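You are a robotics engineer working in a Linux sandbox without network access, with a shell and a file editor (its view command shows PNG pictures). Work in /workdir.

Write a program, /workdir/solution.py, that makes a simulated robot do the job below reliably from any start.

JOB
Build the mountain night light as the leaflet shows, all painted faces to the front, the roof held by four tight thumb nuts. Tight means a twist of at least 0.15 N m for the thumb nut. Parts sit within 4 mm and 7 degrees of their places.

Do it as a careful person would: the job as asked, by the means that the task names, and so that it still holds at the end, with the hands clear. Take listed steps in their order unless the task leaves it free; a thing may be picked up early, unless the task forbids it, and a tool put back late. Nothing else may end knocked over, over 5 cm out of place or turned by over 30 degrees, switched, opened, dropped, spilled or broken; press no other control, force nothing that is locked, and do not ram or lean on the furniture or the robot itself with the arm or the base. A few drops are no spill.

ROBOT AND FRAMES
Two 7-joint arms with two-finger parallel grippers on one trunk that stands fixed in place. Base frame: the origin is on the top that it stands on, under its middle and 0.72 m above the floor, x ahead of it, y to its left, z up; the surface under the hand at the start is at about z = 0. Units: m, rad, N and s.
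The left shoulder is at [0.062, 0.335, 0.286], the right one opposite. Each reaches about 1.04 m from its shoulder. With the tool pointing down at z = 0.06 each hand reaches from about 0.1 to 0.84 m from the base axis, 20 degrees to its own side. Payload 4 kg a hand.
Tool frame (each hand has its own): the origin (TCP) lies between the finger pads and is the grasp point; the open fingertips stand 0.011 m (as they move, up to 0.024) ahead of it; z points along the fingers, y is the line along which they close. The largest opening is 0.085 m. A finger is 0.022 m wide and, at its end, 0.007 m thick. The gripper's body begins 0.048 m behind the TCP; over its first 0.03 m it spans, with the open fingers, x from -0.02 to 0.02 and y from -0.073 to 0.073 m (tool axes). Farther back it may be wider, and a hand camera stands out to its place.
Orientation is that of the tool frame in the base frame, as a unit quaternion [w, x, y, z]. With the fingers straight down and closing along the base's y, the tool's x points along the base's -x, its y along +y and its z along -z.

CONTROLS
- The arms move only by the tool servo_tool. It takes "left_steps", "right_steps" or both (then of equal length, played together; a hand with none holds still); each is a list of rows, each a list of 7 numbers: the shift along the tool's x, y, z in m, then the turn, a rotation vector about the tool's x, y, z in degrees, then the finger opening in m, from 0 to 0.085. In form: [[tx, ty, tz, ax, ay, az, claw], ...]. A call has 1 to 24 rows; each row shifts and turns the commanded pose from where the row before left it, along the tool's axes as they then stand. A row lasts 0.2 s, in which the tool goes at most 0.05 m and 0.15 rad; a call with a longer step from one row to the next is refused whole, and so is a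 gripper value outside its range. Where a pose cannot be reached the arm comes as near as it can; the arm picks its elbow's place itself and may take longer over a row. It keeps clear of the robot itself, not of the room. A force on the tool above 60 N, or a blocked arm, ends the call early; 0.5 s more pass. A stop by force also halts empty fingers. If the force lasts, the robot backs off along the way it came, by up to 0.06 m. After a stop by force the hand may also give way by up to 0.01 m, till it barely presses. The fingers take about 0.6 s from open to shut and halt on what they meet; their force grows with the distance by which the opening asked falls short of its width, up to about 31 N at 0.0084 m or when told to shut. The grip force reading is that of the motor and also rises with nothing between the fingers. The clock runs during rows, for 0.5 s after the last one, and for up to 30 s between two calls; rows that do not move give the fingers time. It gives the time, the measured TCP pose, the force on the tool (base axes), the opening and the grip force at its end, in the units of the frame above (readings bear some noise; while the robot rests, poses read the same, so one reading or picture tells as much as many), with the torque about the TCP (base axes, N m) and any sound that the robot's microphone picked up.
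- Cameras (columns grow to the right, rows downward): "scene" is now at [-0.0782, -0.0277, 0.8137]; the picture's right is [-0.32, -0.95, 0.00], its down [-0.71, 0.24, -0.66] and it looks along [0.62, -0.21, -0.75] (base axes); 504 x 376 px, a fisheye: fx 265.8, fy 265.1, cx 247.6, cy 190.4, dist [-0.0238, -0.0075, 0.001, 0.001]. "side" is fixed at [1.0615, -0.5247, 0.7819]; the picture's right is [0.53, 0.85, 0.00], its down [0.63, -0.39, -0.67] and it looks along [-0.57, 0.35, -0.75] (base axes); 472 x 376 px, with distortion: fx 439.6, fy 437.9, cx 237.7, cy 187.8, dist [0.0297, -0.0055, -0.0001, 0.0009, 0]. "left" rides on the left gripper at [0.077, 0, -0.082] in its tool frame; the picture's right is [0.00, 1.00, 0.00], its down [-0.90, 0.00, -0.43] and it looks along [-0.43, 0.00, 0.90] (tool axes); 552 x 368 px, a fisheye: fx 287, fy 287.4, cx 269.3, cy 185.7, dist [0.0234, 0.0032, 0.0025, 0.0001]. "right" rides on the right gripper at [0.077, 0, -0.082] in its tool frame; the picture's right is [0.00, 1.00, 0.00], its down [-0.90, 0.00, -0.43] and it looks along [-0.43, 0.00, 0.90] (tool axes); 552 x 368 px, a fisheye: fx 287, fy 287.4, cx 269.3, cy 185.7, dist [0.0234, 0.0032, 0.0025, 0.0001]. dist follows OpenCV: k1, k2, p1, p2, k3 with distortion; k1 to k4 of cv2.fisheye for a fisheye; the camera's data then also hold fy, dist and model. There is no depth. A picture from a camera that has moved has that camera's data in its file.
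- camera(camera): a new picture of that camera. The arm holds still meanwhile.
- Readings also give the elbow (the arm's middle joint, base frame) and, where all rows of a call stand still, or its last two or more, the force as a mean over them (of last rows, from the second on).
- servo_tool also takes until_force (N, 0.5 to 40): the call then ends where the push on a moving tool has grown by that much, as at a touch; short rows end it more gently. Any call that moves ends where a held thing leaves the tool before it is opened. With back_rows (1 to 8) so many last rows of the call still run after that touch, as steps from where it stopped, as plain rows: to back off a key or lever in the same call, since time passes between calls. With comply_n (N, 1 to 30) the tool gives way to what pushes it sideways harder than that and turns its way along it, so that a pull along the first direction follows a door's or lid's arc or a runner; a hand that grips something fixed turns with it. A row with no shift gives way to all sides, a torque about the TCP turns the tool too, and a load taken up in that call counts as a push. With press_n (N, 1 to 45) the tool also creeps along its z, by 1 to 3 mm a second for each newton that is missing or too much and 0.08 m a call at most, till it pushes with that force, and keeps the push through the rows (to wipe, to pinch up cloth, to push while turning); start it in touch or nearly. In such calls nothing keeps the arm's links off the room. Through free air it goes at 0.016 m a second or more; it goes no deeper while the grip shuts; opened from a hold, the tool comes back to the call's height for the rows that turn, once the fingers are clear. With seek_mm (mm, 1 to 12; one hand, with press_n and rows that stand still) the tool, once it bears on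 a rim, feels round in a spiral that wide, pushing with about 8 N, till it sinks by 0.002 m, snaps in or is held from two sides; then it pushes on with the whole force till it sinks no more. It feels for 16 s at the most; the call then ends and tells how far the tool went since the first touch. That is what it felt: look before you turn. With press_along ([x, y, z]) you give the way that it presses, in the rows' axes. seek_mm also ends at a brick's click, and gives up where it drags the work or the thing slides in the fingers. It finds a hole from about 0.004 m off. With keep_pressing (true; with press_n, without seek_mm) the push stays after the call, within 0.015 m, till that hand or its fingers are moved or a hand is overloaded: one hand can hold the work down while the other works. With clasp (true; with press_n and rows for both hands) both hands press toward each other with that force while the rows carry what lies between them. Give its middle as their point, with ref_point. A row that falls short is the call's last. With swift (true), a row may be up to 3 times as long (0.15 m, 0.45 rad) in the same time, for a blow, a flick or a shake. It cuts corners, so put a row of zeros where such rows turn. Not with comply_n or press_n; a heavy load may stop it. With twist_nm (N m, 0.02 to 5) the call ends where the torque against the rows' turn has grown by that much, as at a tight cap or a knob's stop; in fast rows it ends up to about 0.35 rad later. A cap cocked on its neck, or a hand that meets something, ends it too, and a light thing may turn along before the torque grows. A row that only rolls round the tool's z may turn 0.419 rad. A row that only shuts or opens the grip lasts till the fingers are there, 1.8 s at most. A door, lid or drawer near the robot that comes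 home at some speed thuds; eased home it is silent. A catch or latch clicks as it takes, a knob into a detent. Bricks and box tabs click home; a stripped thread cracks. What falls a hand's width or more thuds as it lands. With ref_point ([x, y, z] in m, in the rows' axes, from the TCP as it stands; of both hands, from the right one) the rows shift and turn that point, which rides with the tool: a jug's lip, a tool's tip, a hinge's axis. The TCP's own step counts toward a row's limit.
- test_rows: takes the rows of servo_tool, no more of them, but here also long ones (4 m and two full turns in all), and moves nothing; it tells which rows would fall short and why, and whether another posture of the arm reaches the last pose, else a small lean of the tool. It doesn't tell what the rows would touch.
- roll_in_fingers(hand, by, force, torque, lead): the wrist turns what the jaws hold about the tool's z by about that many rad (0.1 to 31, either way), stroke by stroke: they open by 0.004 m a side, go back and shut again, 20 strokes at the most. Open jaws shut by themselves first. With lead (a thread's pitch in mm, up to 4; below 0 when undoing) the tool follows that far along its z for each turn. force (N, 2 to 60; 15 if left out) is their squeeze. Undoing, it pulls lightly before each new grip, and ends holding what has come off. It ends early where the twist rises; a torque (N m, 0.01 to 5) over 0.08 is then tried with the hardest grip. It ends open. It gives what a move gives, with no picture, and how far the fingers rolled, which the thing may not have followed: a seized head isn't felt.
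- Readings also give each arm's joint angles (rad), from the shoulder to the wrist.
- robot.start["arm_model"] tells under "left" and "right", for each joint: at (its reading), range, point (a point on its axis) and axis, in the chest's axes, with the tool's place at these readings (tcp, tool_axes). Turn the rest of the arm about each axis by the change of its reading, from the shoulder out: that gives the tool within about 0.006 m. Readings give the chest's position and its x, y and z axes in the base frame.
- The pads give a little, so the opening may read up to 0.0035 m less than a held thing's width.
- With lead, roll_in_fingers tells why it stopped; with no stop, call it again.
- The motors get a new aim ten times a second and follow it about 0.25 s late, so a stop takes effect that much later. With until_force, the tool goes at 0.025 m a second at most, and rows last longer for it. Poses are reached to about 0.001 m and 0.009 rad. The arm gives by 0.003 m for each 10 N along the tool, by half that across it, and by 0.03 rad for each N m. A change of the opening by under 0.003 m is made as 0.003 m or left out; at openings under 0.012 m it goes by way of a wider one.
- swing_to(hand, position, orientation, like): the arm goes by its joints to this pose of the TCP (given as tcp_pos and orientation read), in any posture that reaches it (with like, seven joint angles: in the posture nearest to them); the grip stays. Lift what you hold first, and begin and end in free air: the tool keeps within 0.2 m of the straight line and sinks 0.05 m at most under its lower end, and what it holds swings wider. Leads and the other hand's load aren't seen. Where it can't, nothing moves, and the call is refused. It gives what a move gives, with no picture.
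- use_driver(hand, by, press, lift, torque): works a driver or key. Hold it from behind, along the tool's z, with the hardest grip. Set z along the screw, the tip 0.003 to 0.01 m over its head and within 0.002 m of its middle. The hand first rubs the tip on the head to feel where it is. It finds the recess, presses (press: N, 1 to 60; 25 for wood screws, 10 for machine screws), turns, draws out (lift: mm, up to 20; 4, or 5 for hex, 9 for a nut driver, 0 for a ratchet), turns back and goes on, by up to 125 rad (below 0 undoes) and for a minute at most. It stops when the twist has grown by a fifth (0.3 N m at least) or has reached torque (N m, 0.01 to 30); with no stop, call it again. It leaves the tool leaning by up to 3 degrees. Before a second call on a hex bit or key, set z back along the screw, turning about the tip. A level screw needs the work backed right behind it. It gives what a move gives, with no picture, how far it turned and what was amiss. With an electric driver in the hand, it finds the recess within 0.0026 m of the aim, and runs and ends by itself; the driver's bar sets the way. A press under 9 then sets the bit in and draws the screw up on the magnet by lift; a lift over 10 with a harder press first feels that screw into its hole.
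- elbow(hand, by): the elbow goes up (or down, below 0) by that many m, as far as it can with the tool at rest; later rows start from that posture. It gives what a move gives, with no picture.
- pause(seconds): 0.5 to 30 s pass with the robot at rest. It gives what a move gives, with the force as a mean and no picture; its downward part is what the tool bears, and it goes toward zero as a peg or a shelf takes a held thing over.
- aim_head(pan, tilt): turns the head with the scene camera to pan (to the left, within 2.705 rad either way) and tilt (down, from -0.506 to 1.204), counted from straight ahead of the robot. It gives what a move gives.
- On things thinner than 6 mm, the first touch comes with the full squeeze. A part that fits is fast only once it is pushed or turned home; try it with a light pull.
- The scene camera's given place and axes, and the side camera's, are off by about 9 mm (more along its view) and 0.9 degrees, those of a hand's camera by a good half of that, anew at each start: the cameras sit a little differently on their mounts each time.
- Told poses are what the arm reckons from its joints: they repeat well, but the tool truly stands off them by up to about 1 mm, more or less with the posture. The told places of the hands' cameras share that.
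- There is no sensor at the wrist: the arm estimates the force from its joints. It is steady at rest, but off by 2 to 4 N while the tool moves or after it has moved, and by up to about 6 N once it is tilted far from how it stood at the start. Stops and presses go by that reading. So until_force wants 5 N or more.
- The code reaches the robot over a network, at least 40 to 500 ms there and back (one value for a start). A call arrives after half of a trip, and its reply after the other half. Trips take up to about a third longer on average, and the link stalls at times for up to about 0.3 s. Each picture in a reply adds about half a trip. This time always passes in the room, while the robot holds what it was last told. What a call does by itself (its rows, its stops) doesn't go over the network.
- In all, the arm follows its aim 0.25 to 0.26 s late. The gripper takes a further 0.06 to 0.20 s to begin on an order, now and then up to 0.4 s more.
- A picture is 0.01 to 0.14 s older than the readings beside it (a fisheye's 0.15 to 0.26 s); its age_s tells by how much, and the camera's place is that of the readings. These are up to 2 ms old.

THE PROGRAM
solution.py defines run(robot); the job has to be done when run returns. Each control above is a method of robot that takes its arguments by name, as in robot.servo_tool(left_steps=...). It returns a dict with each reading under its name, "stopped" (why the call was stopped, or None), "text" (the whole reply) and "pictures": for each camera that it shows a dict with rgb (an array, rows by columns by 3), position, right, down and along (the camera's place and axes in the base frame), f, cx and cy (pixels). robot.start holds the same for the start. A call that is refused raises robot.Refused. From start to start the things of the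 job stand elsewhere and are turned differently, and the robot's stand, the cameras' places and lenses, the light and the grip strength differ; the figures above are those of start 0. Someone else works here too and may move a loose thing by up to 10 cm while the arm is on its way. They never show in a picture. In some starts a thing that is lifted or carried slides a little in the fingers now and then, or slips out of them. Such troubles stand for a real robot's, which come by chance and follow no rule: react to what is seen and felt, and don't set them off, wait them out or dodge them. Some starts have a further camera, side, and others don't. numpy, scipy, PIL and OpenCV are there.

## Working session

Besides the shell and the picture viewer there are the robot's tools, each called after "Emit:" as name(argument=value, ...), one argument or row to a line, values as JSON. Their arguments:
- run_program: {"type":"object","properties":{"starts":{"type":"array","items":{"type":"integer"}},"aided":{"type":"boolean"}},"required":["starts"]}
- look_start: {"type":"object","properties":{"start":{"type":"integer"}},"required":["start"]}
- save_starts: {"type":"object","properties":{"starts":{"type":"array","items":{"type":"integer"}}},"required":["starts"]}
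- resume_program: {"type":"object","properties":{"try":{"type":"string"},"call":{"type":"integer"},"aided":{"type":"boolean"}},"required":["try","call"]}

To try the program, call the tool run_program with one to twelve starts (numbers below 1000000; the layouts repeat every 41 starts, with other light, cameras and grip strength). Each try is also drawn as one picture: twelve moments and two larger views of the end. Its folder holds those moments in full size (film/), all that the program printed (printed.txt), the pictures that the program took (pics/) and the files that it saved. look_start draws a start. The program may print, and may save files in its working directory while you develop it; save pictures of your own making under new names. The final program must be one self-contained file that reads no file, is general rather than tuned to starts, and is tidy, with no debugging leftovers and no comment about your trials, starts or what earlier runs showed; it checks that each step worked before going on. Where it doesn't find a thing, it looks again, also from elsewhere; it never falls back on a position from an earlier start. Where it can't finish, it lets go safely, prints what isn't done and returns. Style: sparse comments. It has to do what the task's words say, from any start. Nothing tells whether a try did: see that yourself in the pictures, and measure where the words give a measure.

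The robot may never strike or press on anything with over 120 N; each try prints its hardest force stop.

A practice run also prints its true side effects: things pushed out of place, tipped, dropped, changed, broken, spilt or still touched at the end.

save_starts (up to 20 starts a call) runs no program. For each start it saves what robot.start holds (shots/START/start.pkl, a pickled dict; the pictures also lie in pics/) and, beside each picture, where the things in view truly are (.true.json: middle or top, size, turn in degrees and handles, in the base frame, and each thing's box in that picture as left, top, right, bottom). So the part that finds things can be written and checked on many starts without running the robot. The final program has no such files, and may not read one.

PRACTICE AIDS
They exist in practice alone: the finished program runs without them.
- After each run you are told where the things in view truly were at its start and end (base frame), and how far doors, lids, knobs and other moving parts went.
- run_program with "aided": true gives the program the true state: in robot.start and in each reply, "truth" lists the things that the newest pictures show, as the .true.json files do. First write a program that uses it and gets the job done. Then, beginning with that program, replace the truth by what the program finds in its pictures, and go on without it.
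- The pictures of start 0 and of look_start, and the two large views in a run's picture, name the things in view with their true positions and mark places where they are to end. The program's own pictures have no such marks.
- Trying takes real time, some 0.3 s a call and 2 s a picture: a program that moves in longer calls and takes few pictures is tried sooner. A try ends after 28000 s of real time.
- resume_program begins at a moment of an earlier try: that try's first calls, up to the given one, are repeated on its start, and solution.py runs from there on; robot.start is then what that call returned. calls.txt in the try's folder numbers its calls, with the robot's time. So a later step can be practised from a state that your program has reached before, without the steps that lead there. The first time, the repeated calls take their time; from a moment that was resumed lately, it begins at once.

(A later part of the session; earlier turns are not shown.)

```bash
cd /workdir
cmp solution.py runs/033_start205/solution.py && echo same; cat tools/lastpics.py; ls runs/033_start206 runs/033_start206/film; ls runs/033_start206/pics | grep png | tr '\n' ' ' | cut -c1-3000; echo; grep -h -i "force" runs/033_start2*/printed.txt | sort | uniq -c; head -3 runs/033_start206/calls.txt; cat runs/033_start206/pics/010_*.json | head -c 600
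```

```text
same
import sys,glob,json,cv2,numpy as np,os
run=sys.argv[1]; tiles=[]
for d in sorted(glob.glob(f'runs/{run}_start*')):
    f=sorted([p for p in glob.glob(d+'/pics/*.png') if p.endswith(('left.png','right.png'))],key=lambda p:int(os.path.basename(p).split('_')[0]))
    if len(f)<10: continue
    im=cv2.imread(f[-1]); im=cv2.resize(im[120:300,170:370],None,fx=1.6,fy=1.6,interpolation=cv2.INTER_CUBIC)
    cv2.putText(im,d.split('start')[1]+' '+os.path.basename(f[-1]),(4,16),0,.5,(0,255,255),1); tiles.append(im)
while len(tiles)%4: tiles.append(tiles[0]*0)
cv2.imwrite('view/last.png',np.vstack([np.hstack(tiles[i:i+4]) for i in range(0,len(tiles),4)]))
runs/033_start206:
calls.txt
film
film.png
pics
printed.txt
solution.py

runs/033_start206/film:
00_0s.png
01_38s.png
02_92s.png
03_165s.png
04_260s.png
05_370s.png
06_568s.png
07_780s.png
08_975s.png
09_1139s.png
10_1407s.png
11_1579s.png
000_left.png 000_right.png 000_scene.png 000_side.png 007_right.png 011_right.png 015_right.png 018_right.png 022_right.png 026_right.png 034_left.png 038_left.png 042_left.png 046_left.png 049_left.png 056_right.png 059_right.png 063_right.png 066_right.png 071_right.png 083_right.png 088_right.png 099_right.png 109_right.png 113_right.png 123_right.png 133_right.png 137_right.png 146_right.png 156_right.png 161_right.png 170_right.png 181_right.png 185_right.png 195_right.png 205_right.png 209_right.png 218_right.png 228_right.png 232_right.png 248_right.png 258_right.png 262_right.png 282_right.png 285_right.png 295_right.png 299_right.png 308_right.png 317_right.png 321_right.png 330_right.png 340_right.png 344_right.png 367_left.png 370_left.png 373_left.png 381_right.png 385_right.png 394_right.png 403_right.png 414_right.png 417_right.png 426_right.png 437_right.png 446_right.png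 456_right.png 466_right.png 476_right.png 479_right.png 549_right.png 552_right.png 571_right.png 574_right.png 615_right.png 618_right.png 659_right.png 662_right.png 703_right.png 706_right.png 709_right.png 722_right.png 725_right.png 728_right.png 731_right.png 734_right.png 737_right.png 740_right.png 743_right.png 746_right.png 749_right.png 752_right.png 756_right.png 759_right.png 762_right.png 765_right.png 768_right.png 774_right.png 777_right.png 780_right.png 783_right.png 786_right.png 789_right.png 792_right.png 795_right.png 798_right.png 801_right.png 804_right.png 807_right.png 810_right.png 813_right.png 

1 5.8 s servo_tool
2 8.4 s servo_tool
3 13.8 s servo_toolcat: 'runs/033_start206/pics/010_*.json': No such file or directory
```

View /workdir/runs/033_start206/film.png

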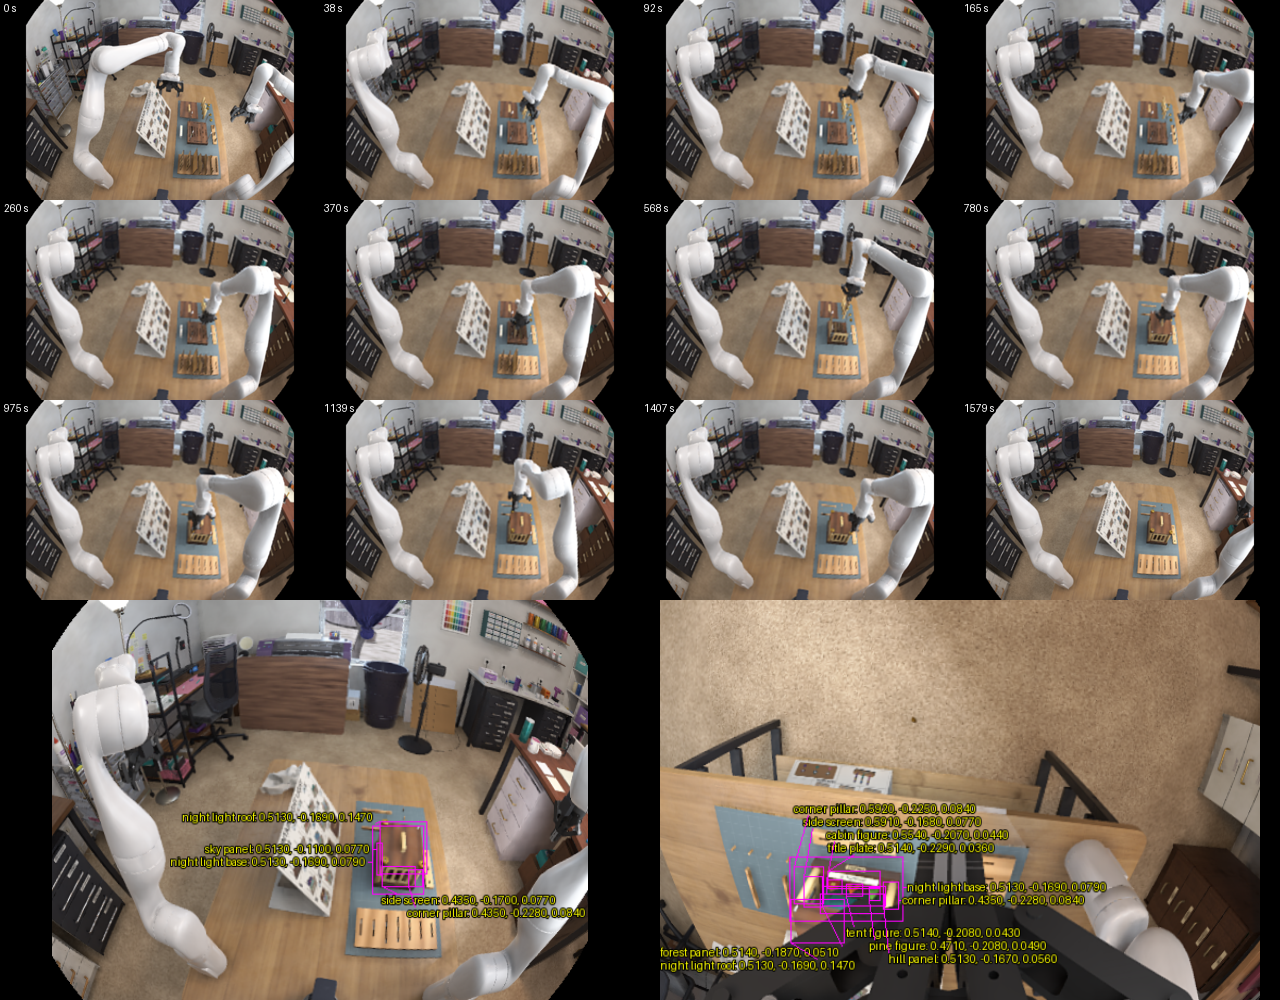

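```bash
cd /workdir && python3 - <<'E'
import cv2,numpy as np,glob,os
d='runs/033_start206/pics/'
T=[]
for n in (59,394,417,437,456,476,479,549,552,571,574,618):
    im=cv2.imread(d+f'{n:03d}_right.png'); im=cv2.resize(im,None,fx=.85,fy=.85,interpolation=cv2.INTER_AREA); cv2.putText(im,str(n),(4,20),0,.7,(0,255,255),2); T.append(im)
cv2.imwrite('view/n206.png',np.vstack([np.hstack(T[i:i+3]) for i in range(0,12,3)]))
T=[]
for d in sorted(glob.glob('runs/033_start*')):
    if d.endswith('206'): continue
    f=sorted([p for p in glob.glob(d+'/pics/*.png') if p.endswith(('left.png','right.png'))],key=lambda p:int(os.path.basename(p).split('_')[0]))
    im=cv2.resize(cv2.imread(f[-1])[100:320,175:375],None,fx=1.7,fy=1.7,interpolation=cv2.INTER_CUBIC); cv2.putText(im,d[-3:],(4,20),0,.7,(0,255,255),2); T.append(im)
T.append(T[0]*0)
cv2.imwrite('view/last.png',np.vstack([np.hstack(T[i:i+4]) for i in range(0,12,4)]))
T=[]
for d in sorted(glob.glob('runs/033_start*')):
    im=cv2.imread(sorted(glob.glob(d+'/film/*.png'))[-1]); im=cv2.resize(im,(420,314),interpolation=cv2.INTER_AREA); cv2.putText(im,d[-3:],(4,20),0,.7,(0,255,255),2); T.append(im)
cv2.imwrite('view/ends.png',np.vstack([np.hstack(T[i:i+4]) for i in range(0,12,4)]))
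# end places (mm), copied from the run's reply: base,title,tent,pine,cabin,forest,hill,mountain,sky,screens,bar,roof,3 pillars
E={205:"516 -171 517 -230 516 -209 475 -210 557 -208 516 -189 516 -168 515 -149 515 -112 438 -172 594 -169 515 -130 516 -170 440 -230 437 -114 595 -226",
207:"454 -29 492 -76 478 -60 446 -86 510 -34 465 -43 453 -28 440 -12 418 17 393 -78 515 19 428 2 454 -29 357 -33 479 65 429 -123",
208:"499 5 537 -41 524 -26 492 -52 555 0 510 -9 498 6 485 22 463 51 439 -44 560 54 474 36 500 5 403 1 523 99 476 -89",
209:"474 -142 476 -202 475 -181 434 -182 515 -180 475 -160 474 -140 473 -120 472 -83 396 -144 552 -140 473 -101 473 -142 398 -203 394 -87 554 -197",
210:"529 -203 525 -263 526 -242 485 -240 567 -244 527 -221 529 -201 530 -181 533 -144 451 -198 607 -208 532 -162 529 -203 454 -141 447 -256 603 -266",
211:"495 3 536 -40 521 -26 491 -54 550 2 507 -10 493 4 480 19 455 46 438 -50 551 57 467 33 495 3 398 -8 511 99 478 -92",
212:"498 23 543 -16 527 -2 500 -34 553 28 511 12 496 25 481 37 453 62 447 -36 549 82 467 50 498 23 402 3 505 121 592 44",
213:"484 43 528 2 512 16 483 -14 540 45 497 31 482 44 468 58 441 84 431 -14 537 99 454 70 483 43 495 140 579 60 472 -54",
214:"501 -138 506 -197 504 -177 463 -180 544 -173 502 -156 500 -136 499 -116 496 -79 423 -143 579 -131 497 -97 501 -137 419 -86 574 -74 428 -202",
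215:"533 -159 537 -218 535 -197 494 -201 576 -194 534 -177 533 -156 531 -137 528 -100 455 -164 610 -153 530 -118 533 -158 606 -94 459 -222 615 -211",
216:"459 -7 500 -51 485 -36 455 -64 514 -9 471 -21 457 -6 444 9 419 36 402 -60 516 45 432 23 459 -8 363 -18 477 88 441 -103"}
Y=dict(zip(E,(1,39,39,2,-3,43,49,47,5,4,43)))
S=np.array([(0,-60),(0,-39),(-42,-39),(40,-39),(0,-18),(0,2),(0,22),(0,59),(-78,0),(78,0),(0,40.5),(0,0)])
for k,v in E.items():
    P=np.array(v.split(),float).reshape(-1,2); a=np.radians(Y[k]); L=(P[1:]-P[0])@np.array([[np.cos(a),-np.sin(a)],[np.sin(a),np.cos(a)]])
    print(k,np.hypot(*(L[:12]-S).T).max().round(1),np.hypot(*(abs(L[12:])-[78,58]).T).max().round(1))
E
```

```text
205 1.3 1.6
207 1.2 0.9
208 1.1 1.1
209 1.0 0.3
210 1.1 1.4
211 1.3 1.5
212 1.0 1.3
213 1.1 1.3
214 1.8 1.3
215 1.2 1.9
216 1.2 0.8
```

View /workdir/view/n206.png

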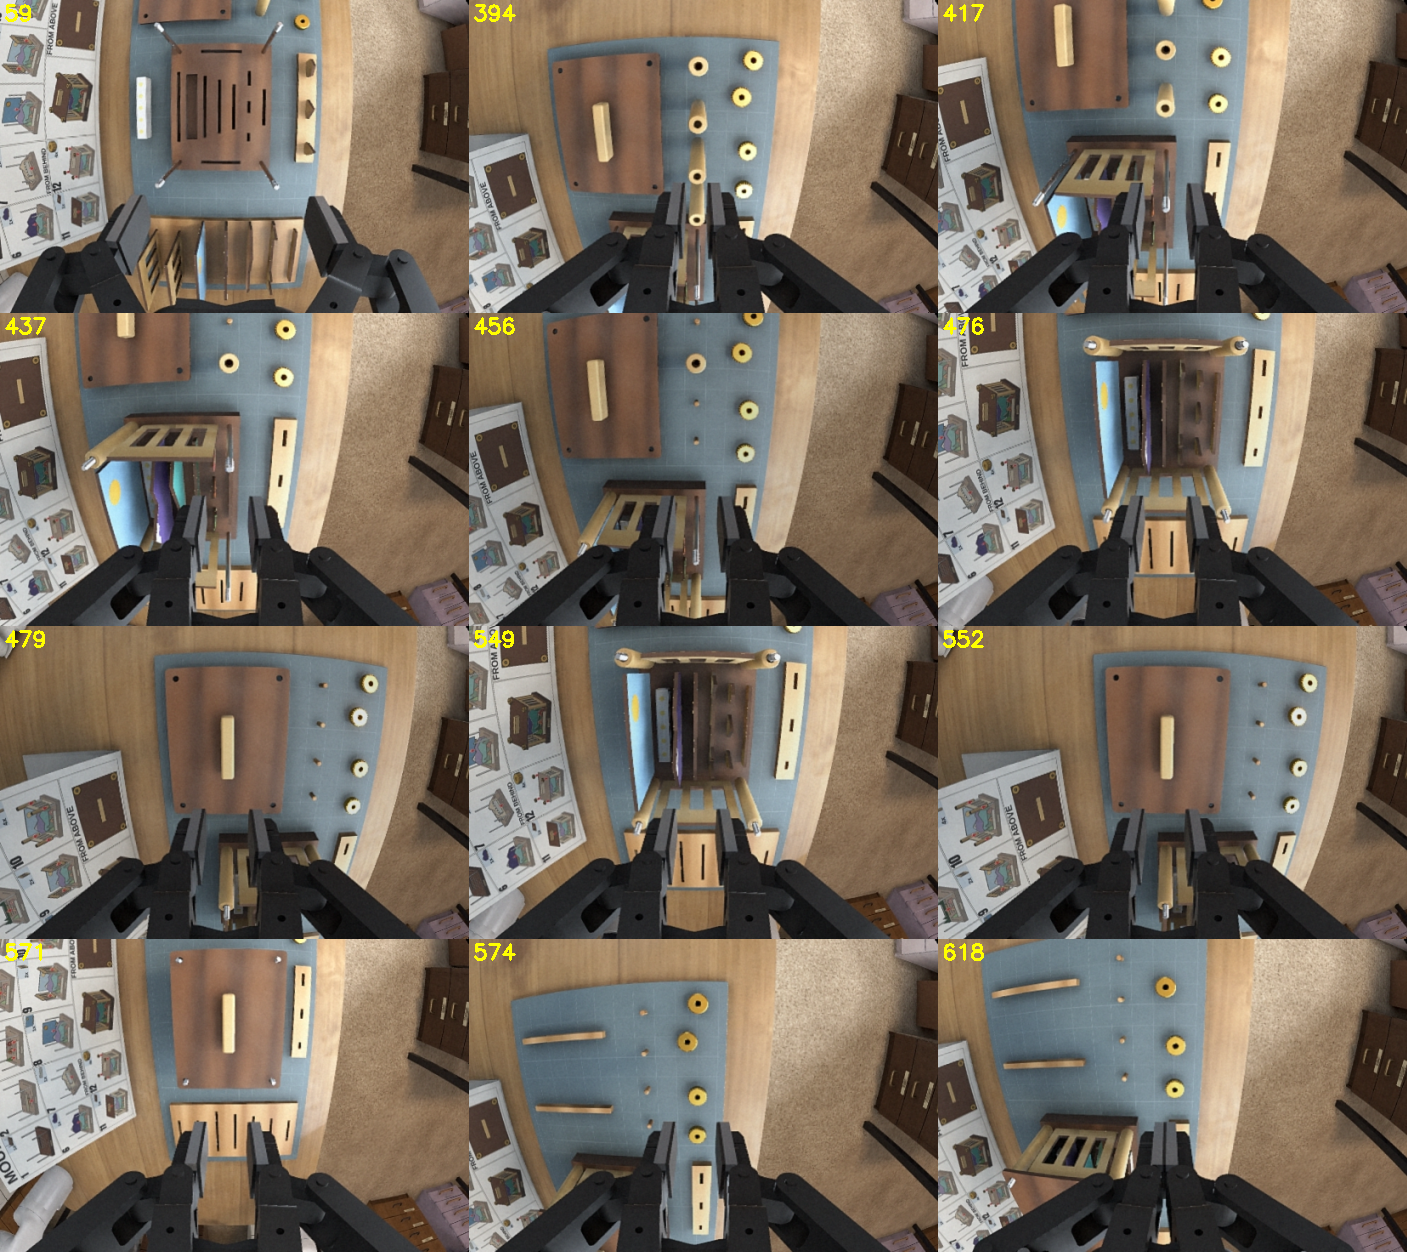

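View /workdir/view/last.png

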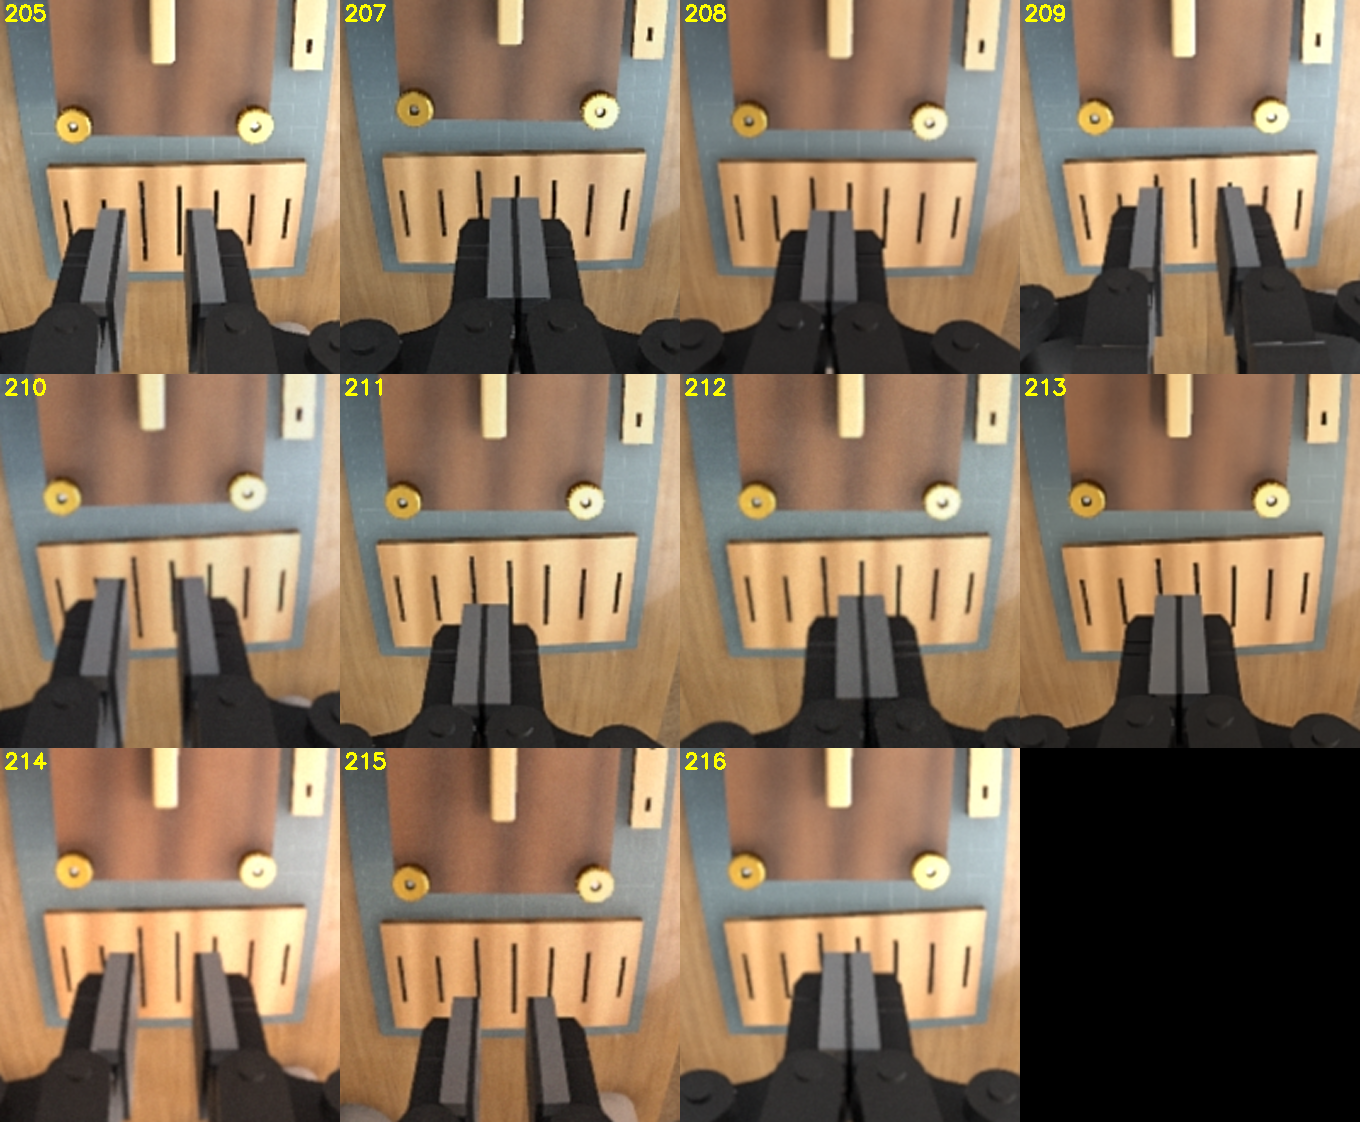

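View /workdir/view/ends.png

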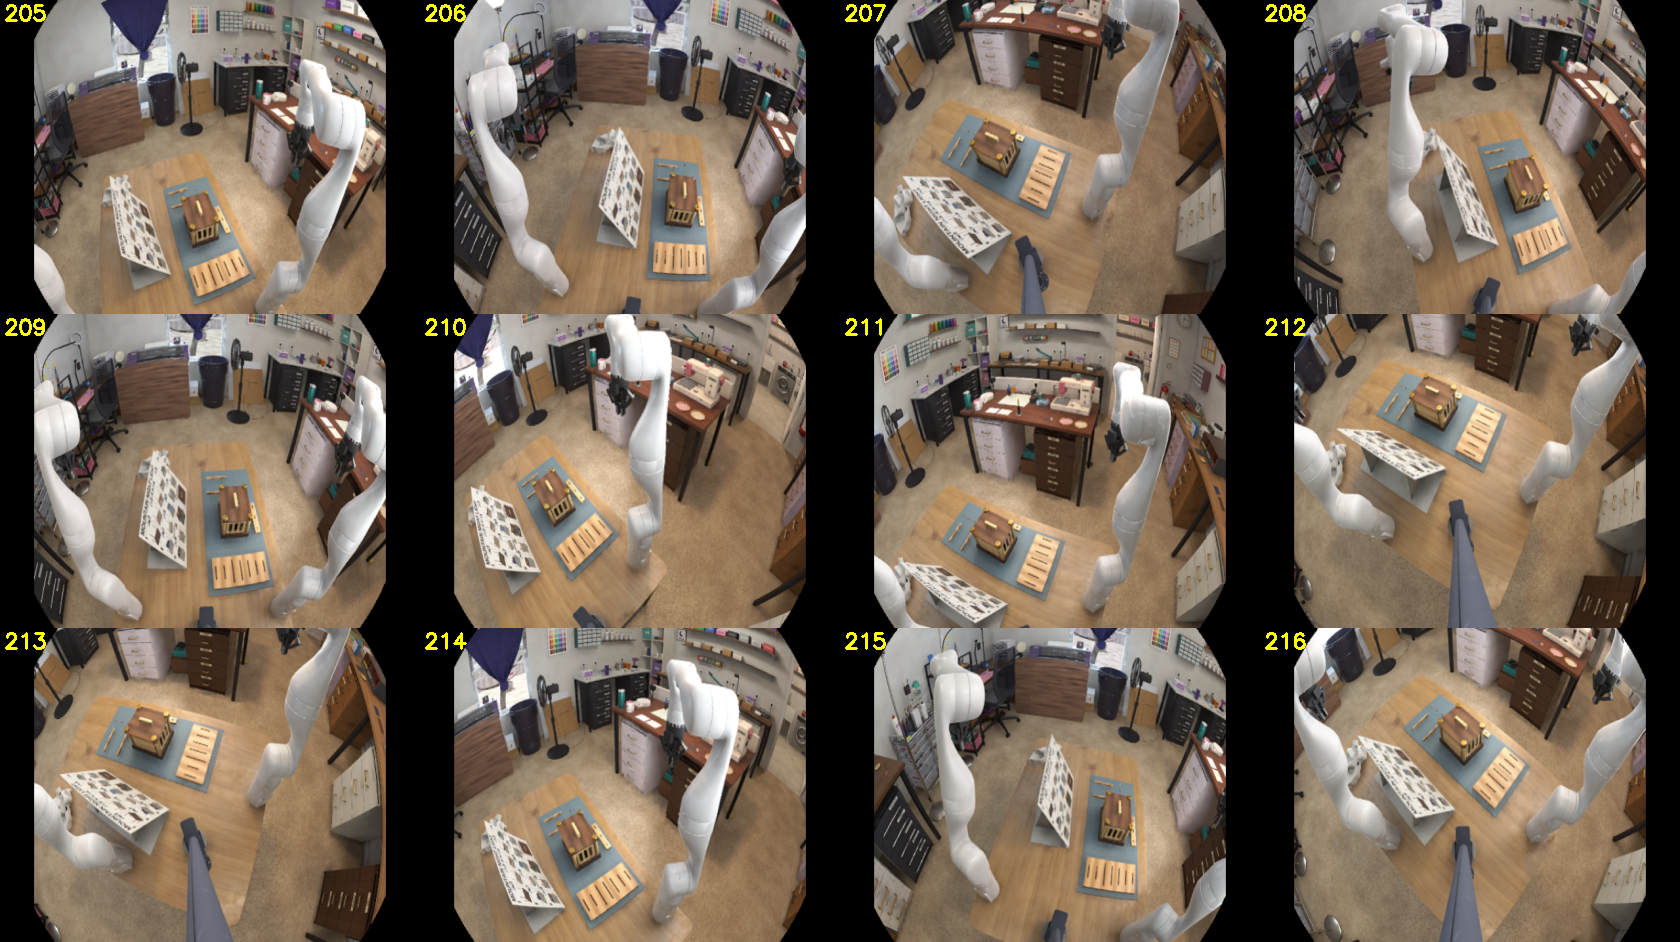

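```bash
cd /workdir && python3 - <<'E'
import cv2,numpy as np,glob,os
d='runs/033_start206/pics/'
T=[]
for n in (662,703,706,709,722,725,728,731,734):
    im=cv2.imread(d+f'{n:03d}_right.png'); im=cv2.resize(im,None,fx=.85,fy=.85,interpolation=cv2.INTER_AREA); cv2.putText(im,str(n),(4,20),0,.7,(0,255,255),2); T.append(im)
cv2.imwrite('view/n206.png',np.vstack([np.hstack(T[i:i+3]) for i in range(0,9,3)]))
T=[]
for d in sorted(glob.glob('runs/033_start*')):
    if d.endswith('206'): continue
    f=sorted([p for p in glob.glob(d+'/pics/*.png') if p.endswith(('left.png','right.png'))],key=lambda p:int(os.path.basename(p).split('_')[0]))
    im=cv2.resize(cv2.imread(f[-1])[0:200,175:375],None,fx=1.4,fy=1.4,interpolation=cv2.INTER_CUBIC); cv2.putText(im,d[-3:],(100,275),0,.7,(0,255,255),2); T.append(im)
T.append(T[0]*0)
cv2.imwrite('view/last.png',np.vstack([np.hstack(T[i:i+4]) for i in range(0,12,4)]))
E
sed -n 640,672p runs/033_start206/calls.txt | tr '\n' ';'; cat runs/033_start206/pics/709_right.json | head -c 500; cmp solution.py src_033/final.txt && echo unchanged
```

```text
640 1407.5 s servo_tool;641 1412.7 s servo_tool;642 1417.5 s servo_tool;643 1418.7 s pause;644 1418.8 s camera;645 1421.9 s servo_tool;646 1423.0 s pause;647 1423.1 s camera;648 1425.6 s servo_tool;649 1426.8 s pause;650 1426.9 s camera;651 1428.8 s servo_tool;652 1429.8 s elbow;653 1431.3 s servo_tool;654 1433.0 s servo_tool;655 1434.6 s servo_tool;656 1435.8 s servo_tool;657 1437.5 s servo_tool;658 1438.3 s servo_tool;659 1439.5 s servo_tool;660 1440.5 s elbow;661 1442.5 s servo_tool;662 1443.6 s pause;663 1443.7 s camera;664 1445.6 s servo_tool;665 1446.8 s pause;666 1446.9 s camera;667 1448.2 s servo_tool;668 1449.3 s pause;669 1449.5 s camera;670 1452.3 s servo_tool;671 1453.4 s pause;672 1453.5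 s camera;{"position": [0.6502, -0.2853, 0.2899], "right": [0.0542, -0.9985, -0.001], "down": [-0.902, -0.0494, 0.4291], "along": [-0.4285, -0.0224, -0.9033], "f": 287.0, "cx": 269.3, "cy": 185.7, "fy": 287.4, "dist": [0.0234, 0.0032, 0.0025, 0.0001], "model": "fisheye", "age_s": 0.236}unchanged
```

View /workdir/view/n206.png

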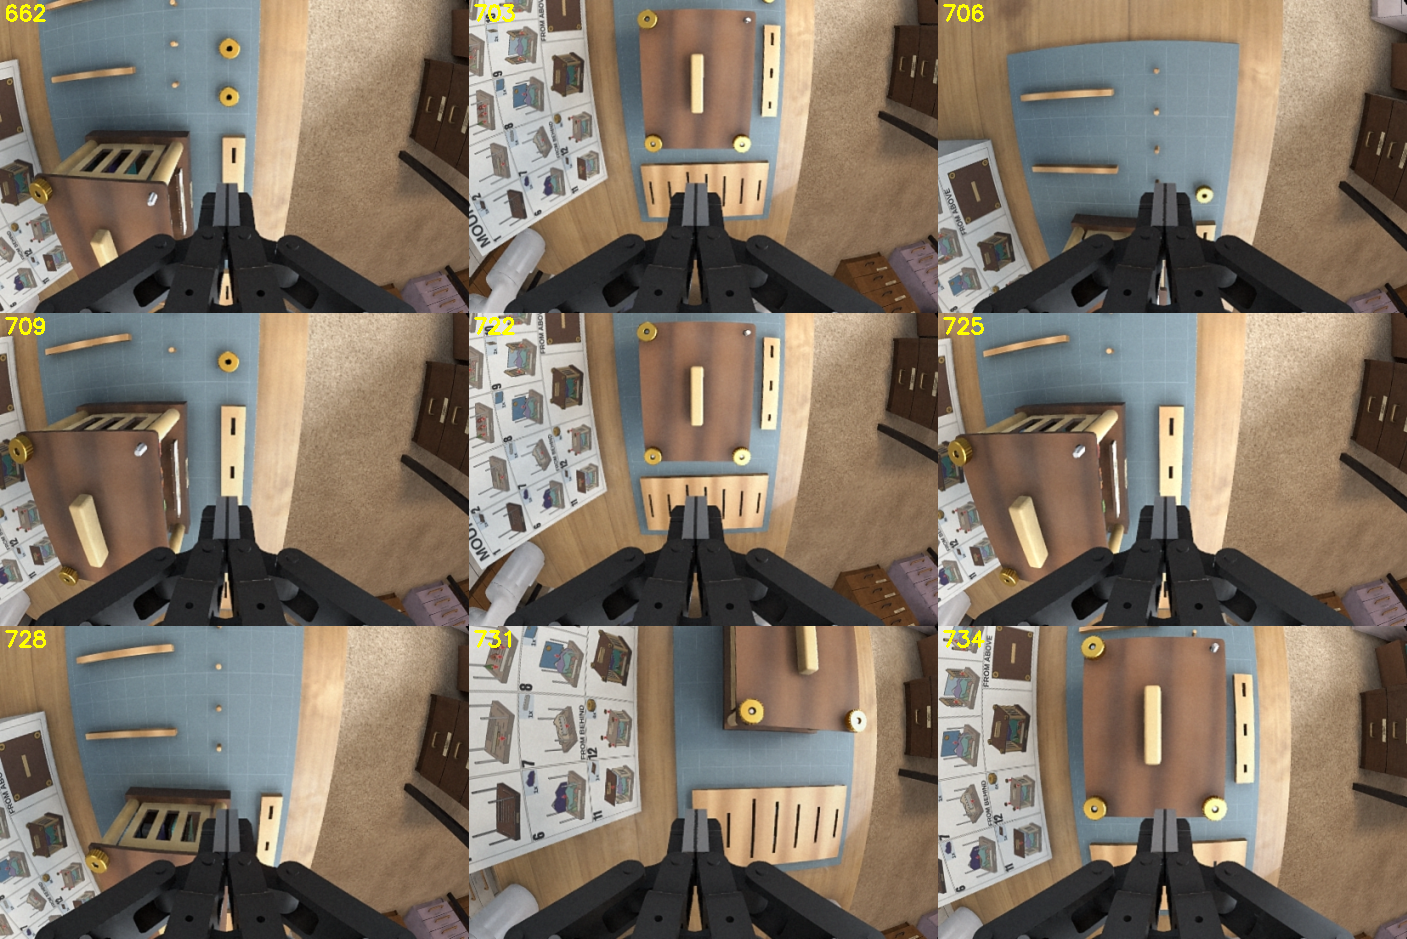

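View /workdir/view/last.png

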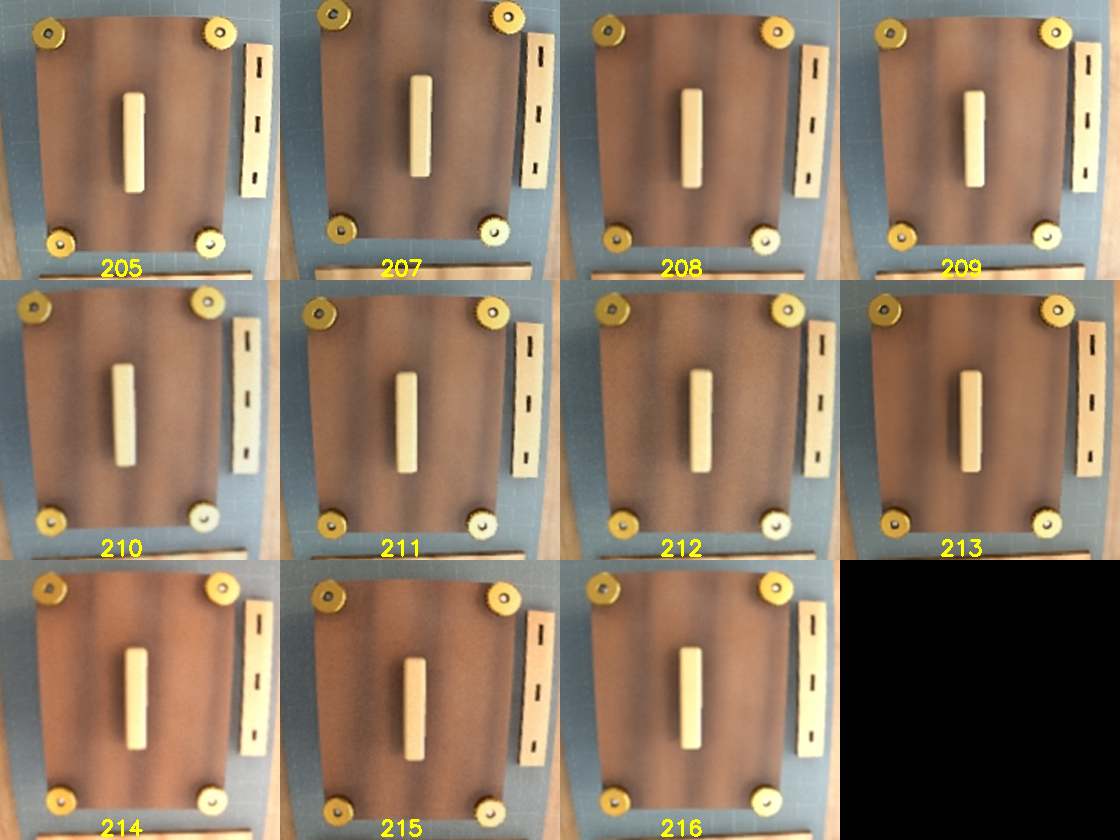

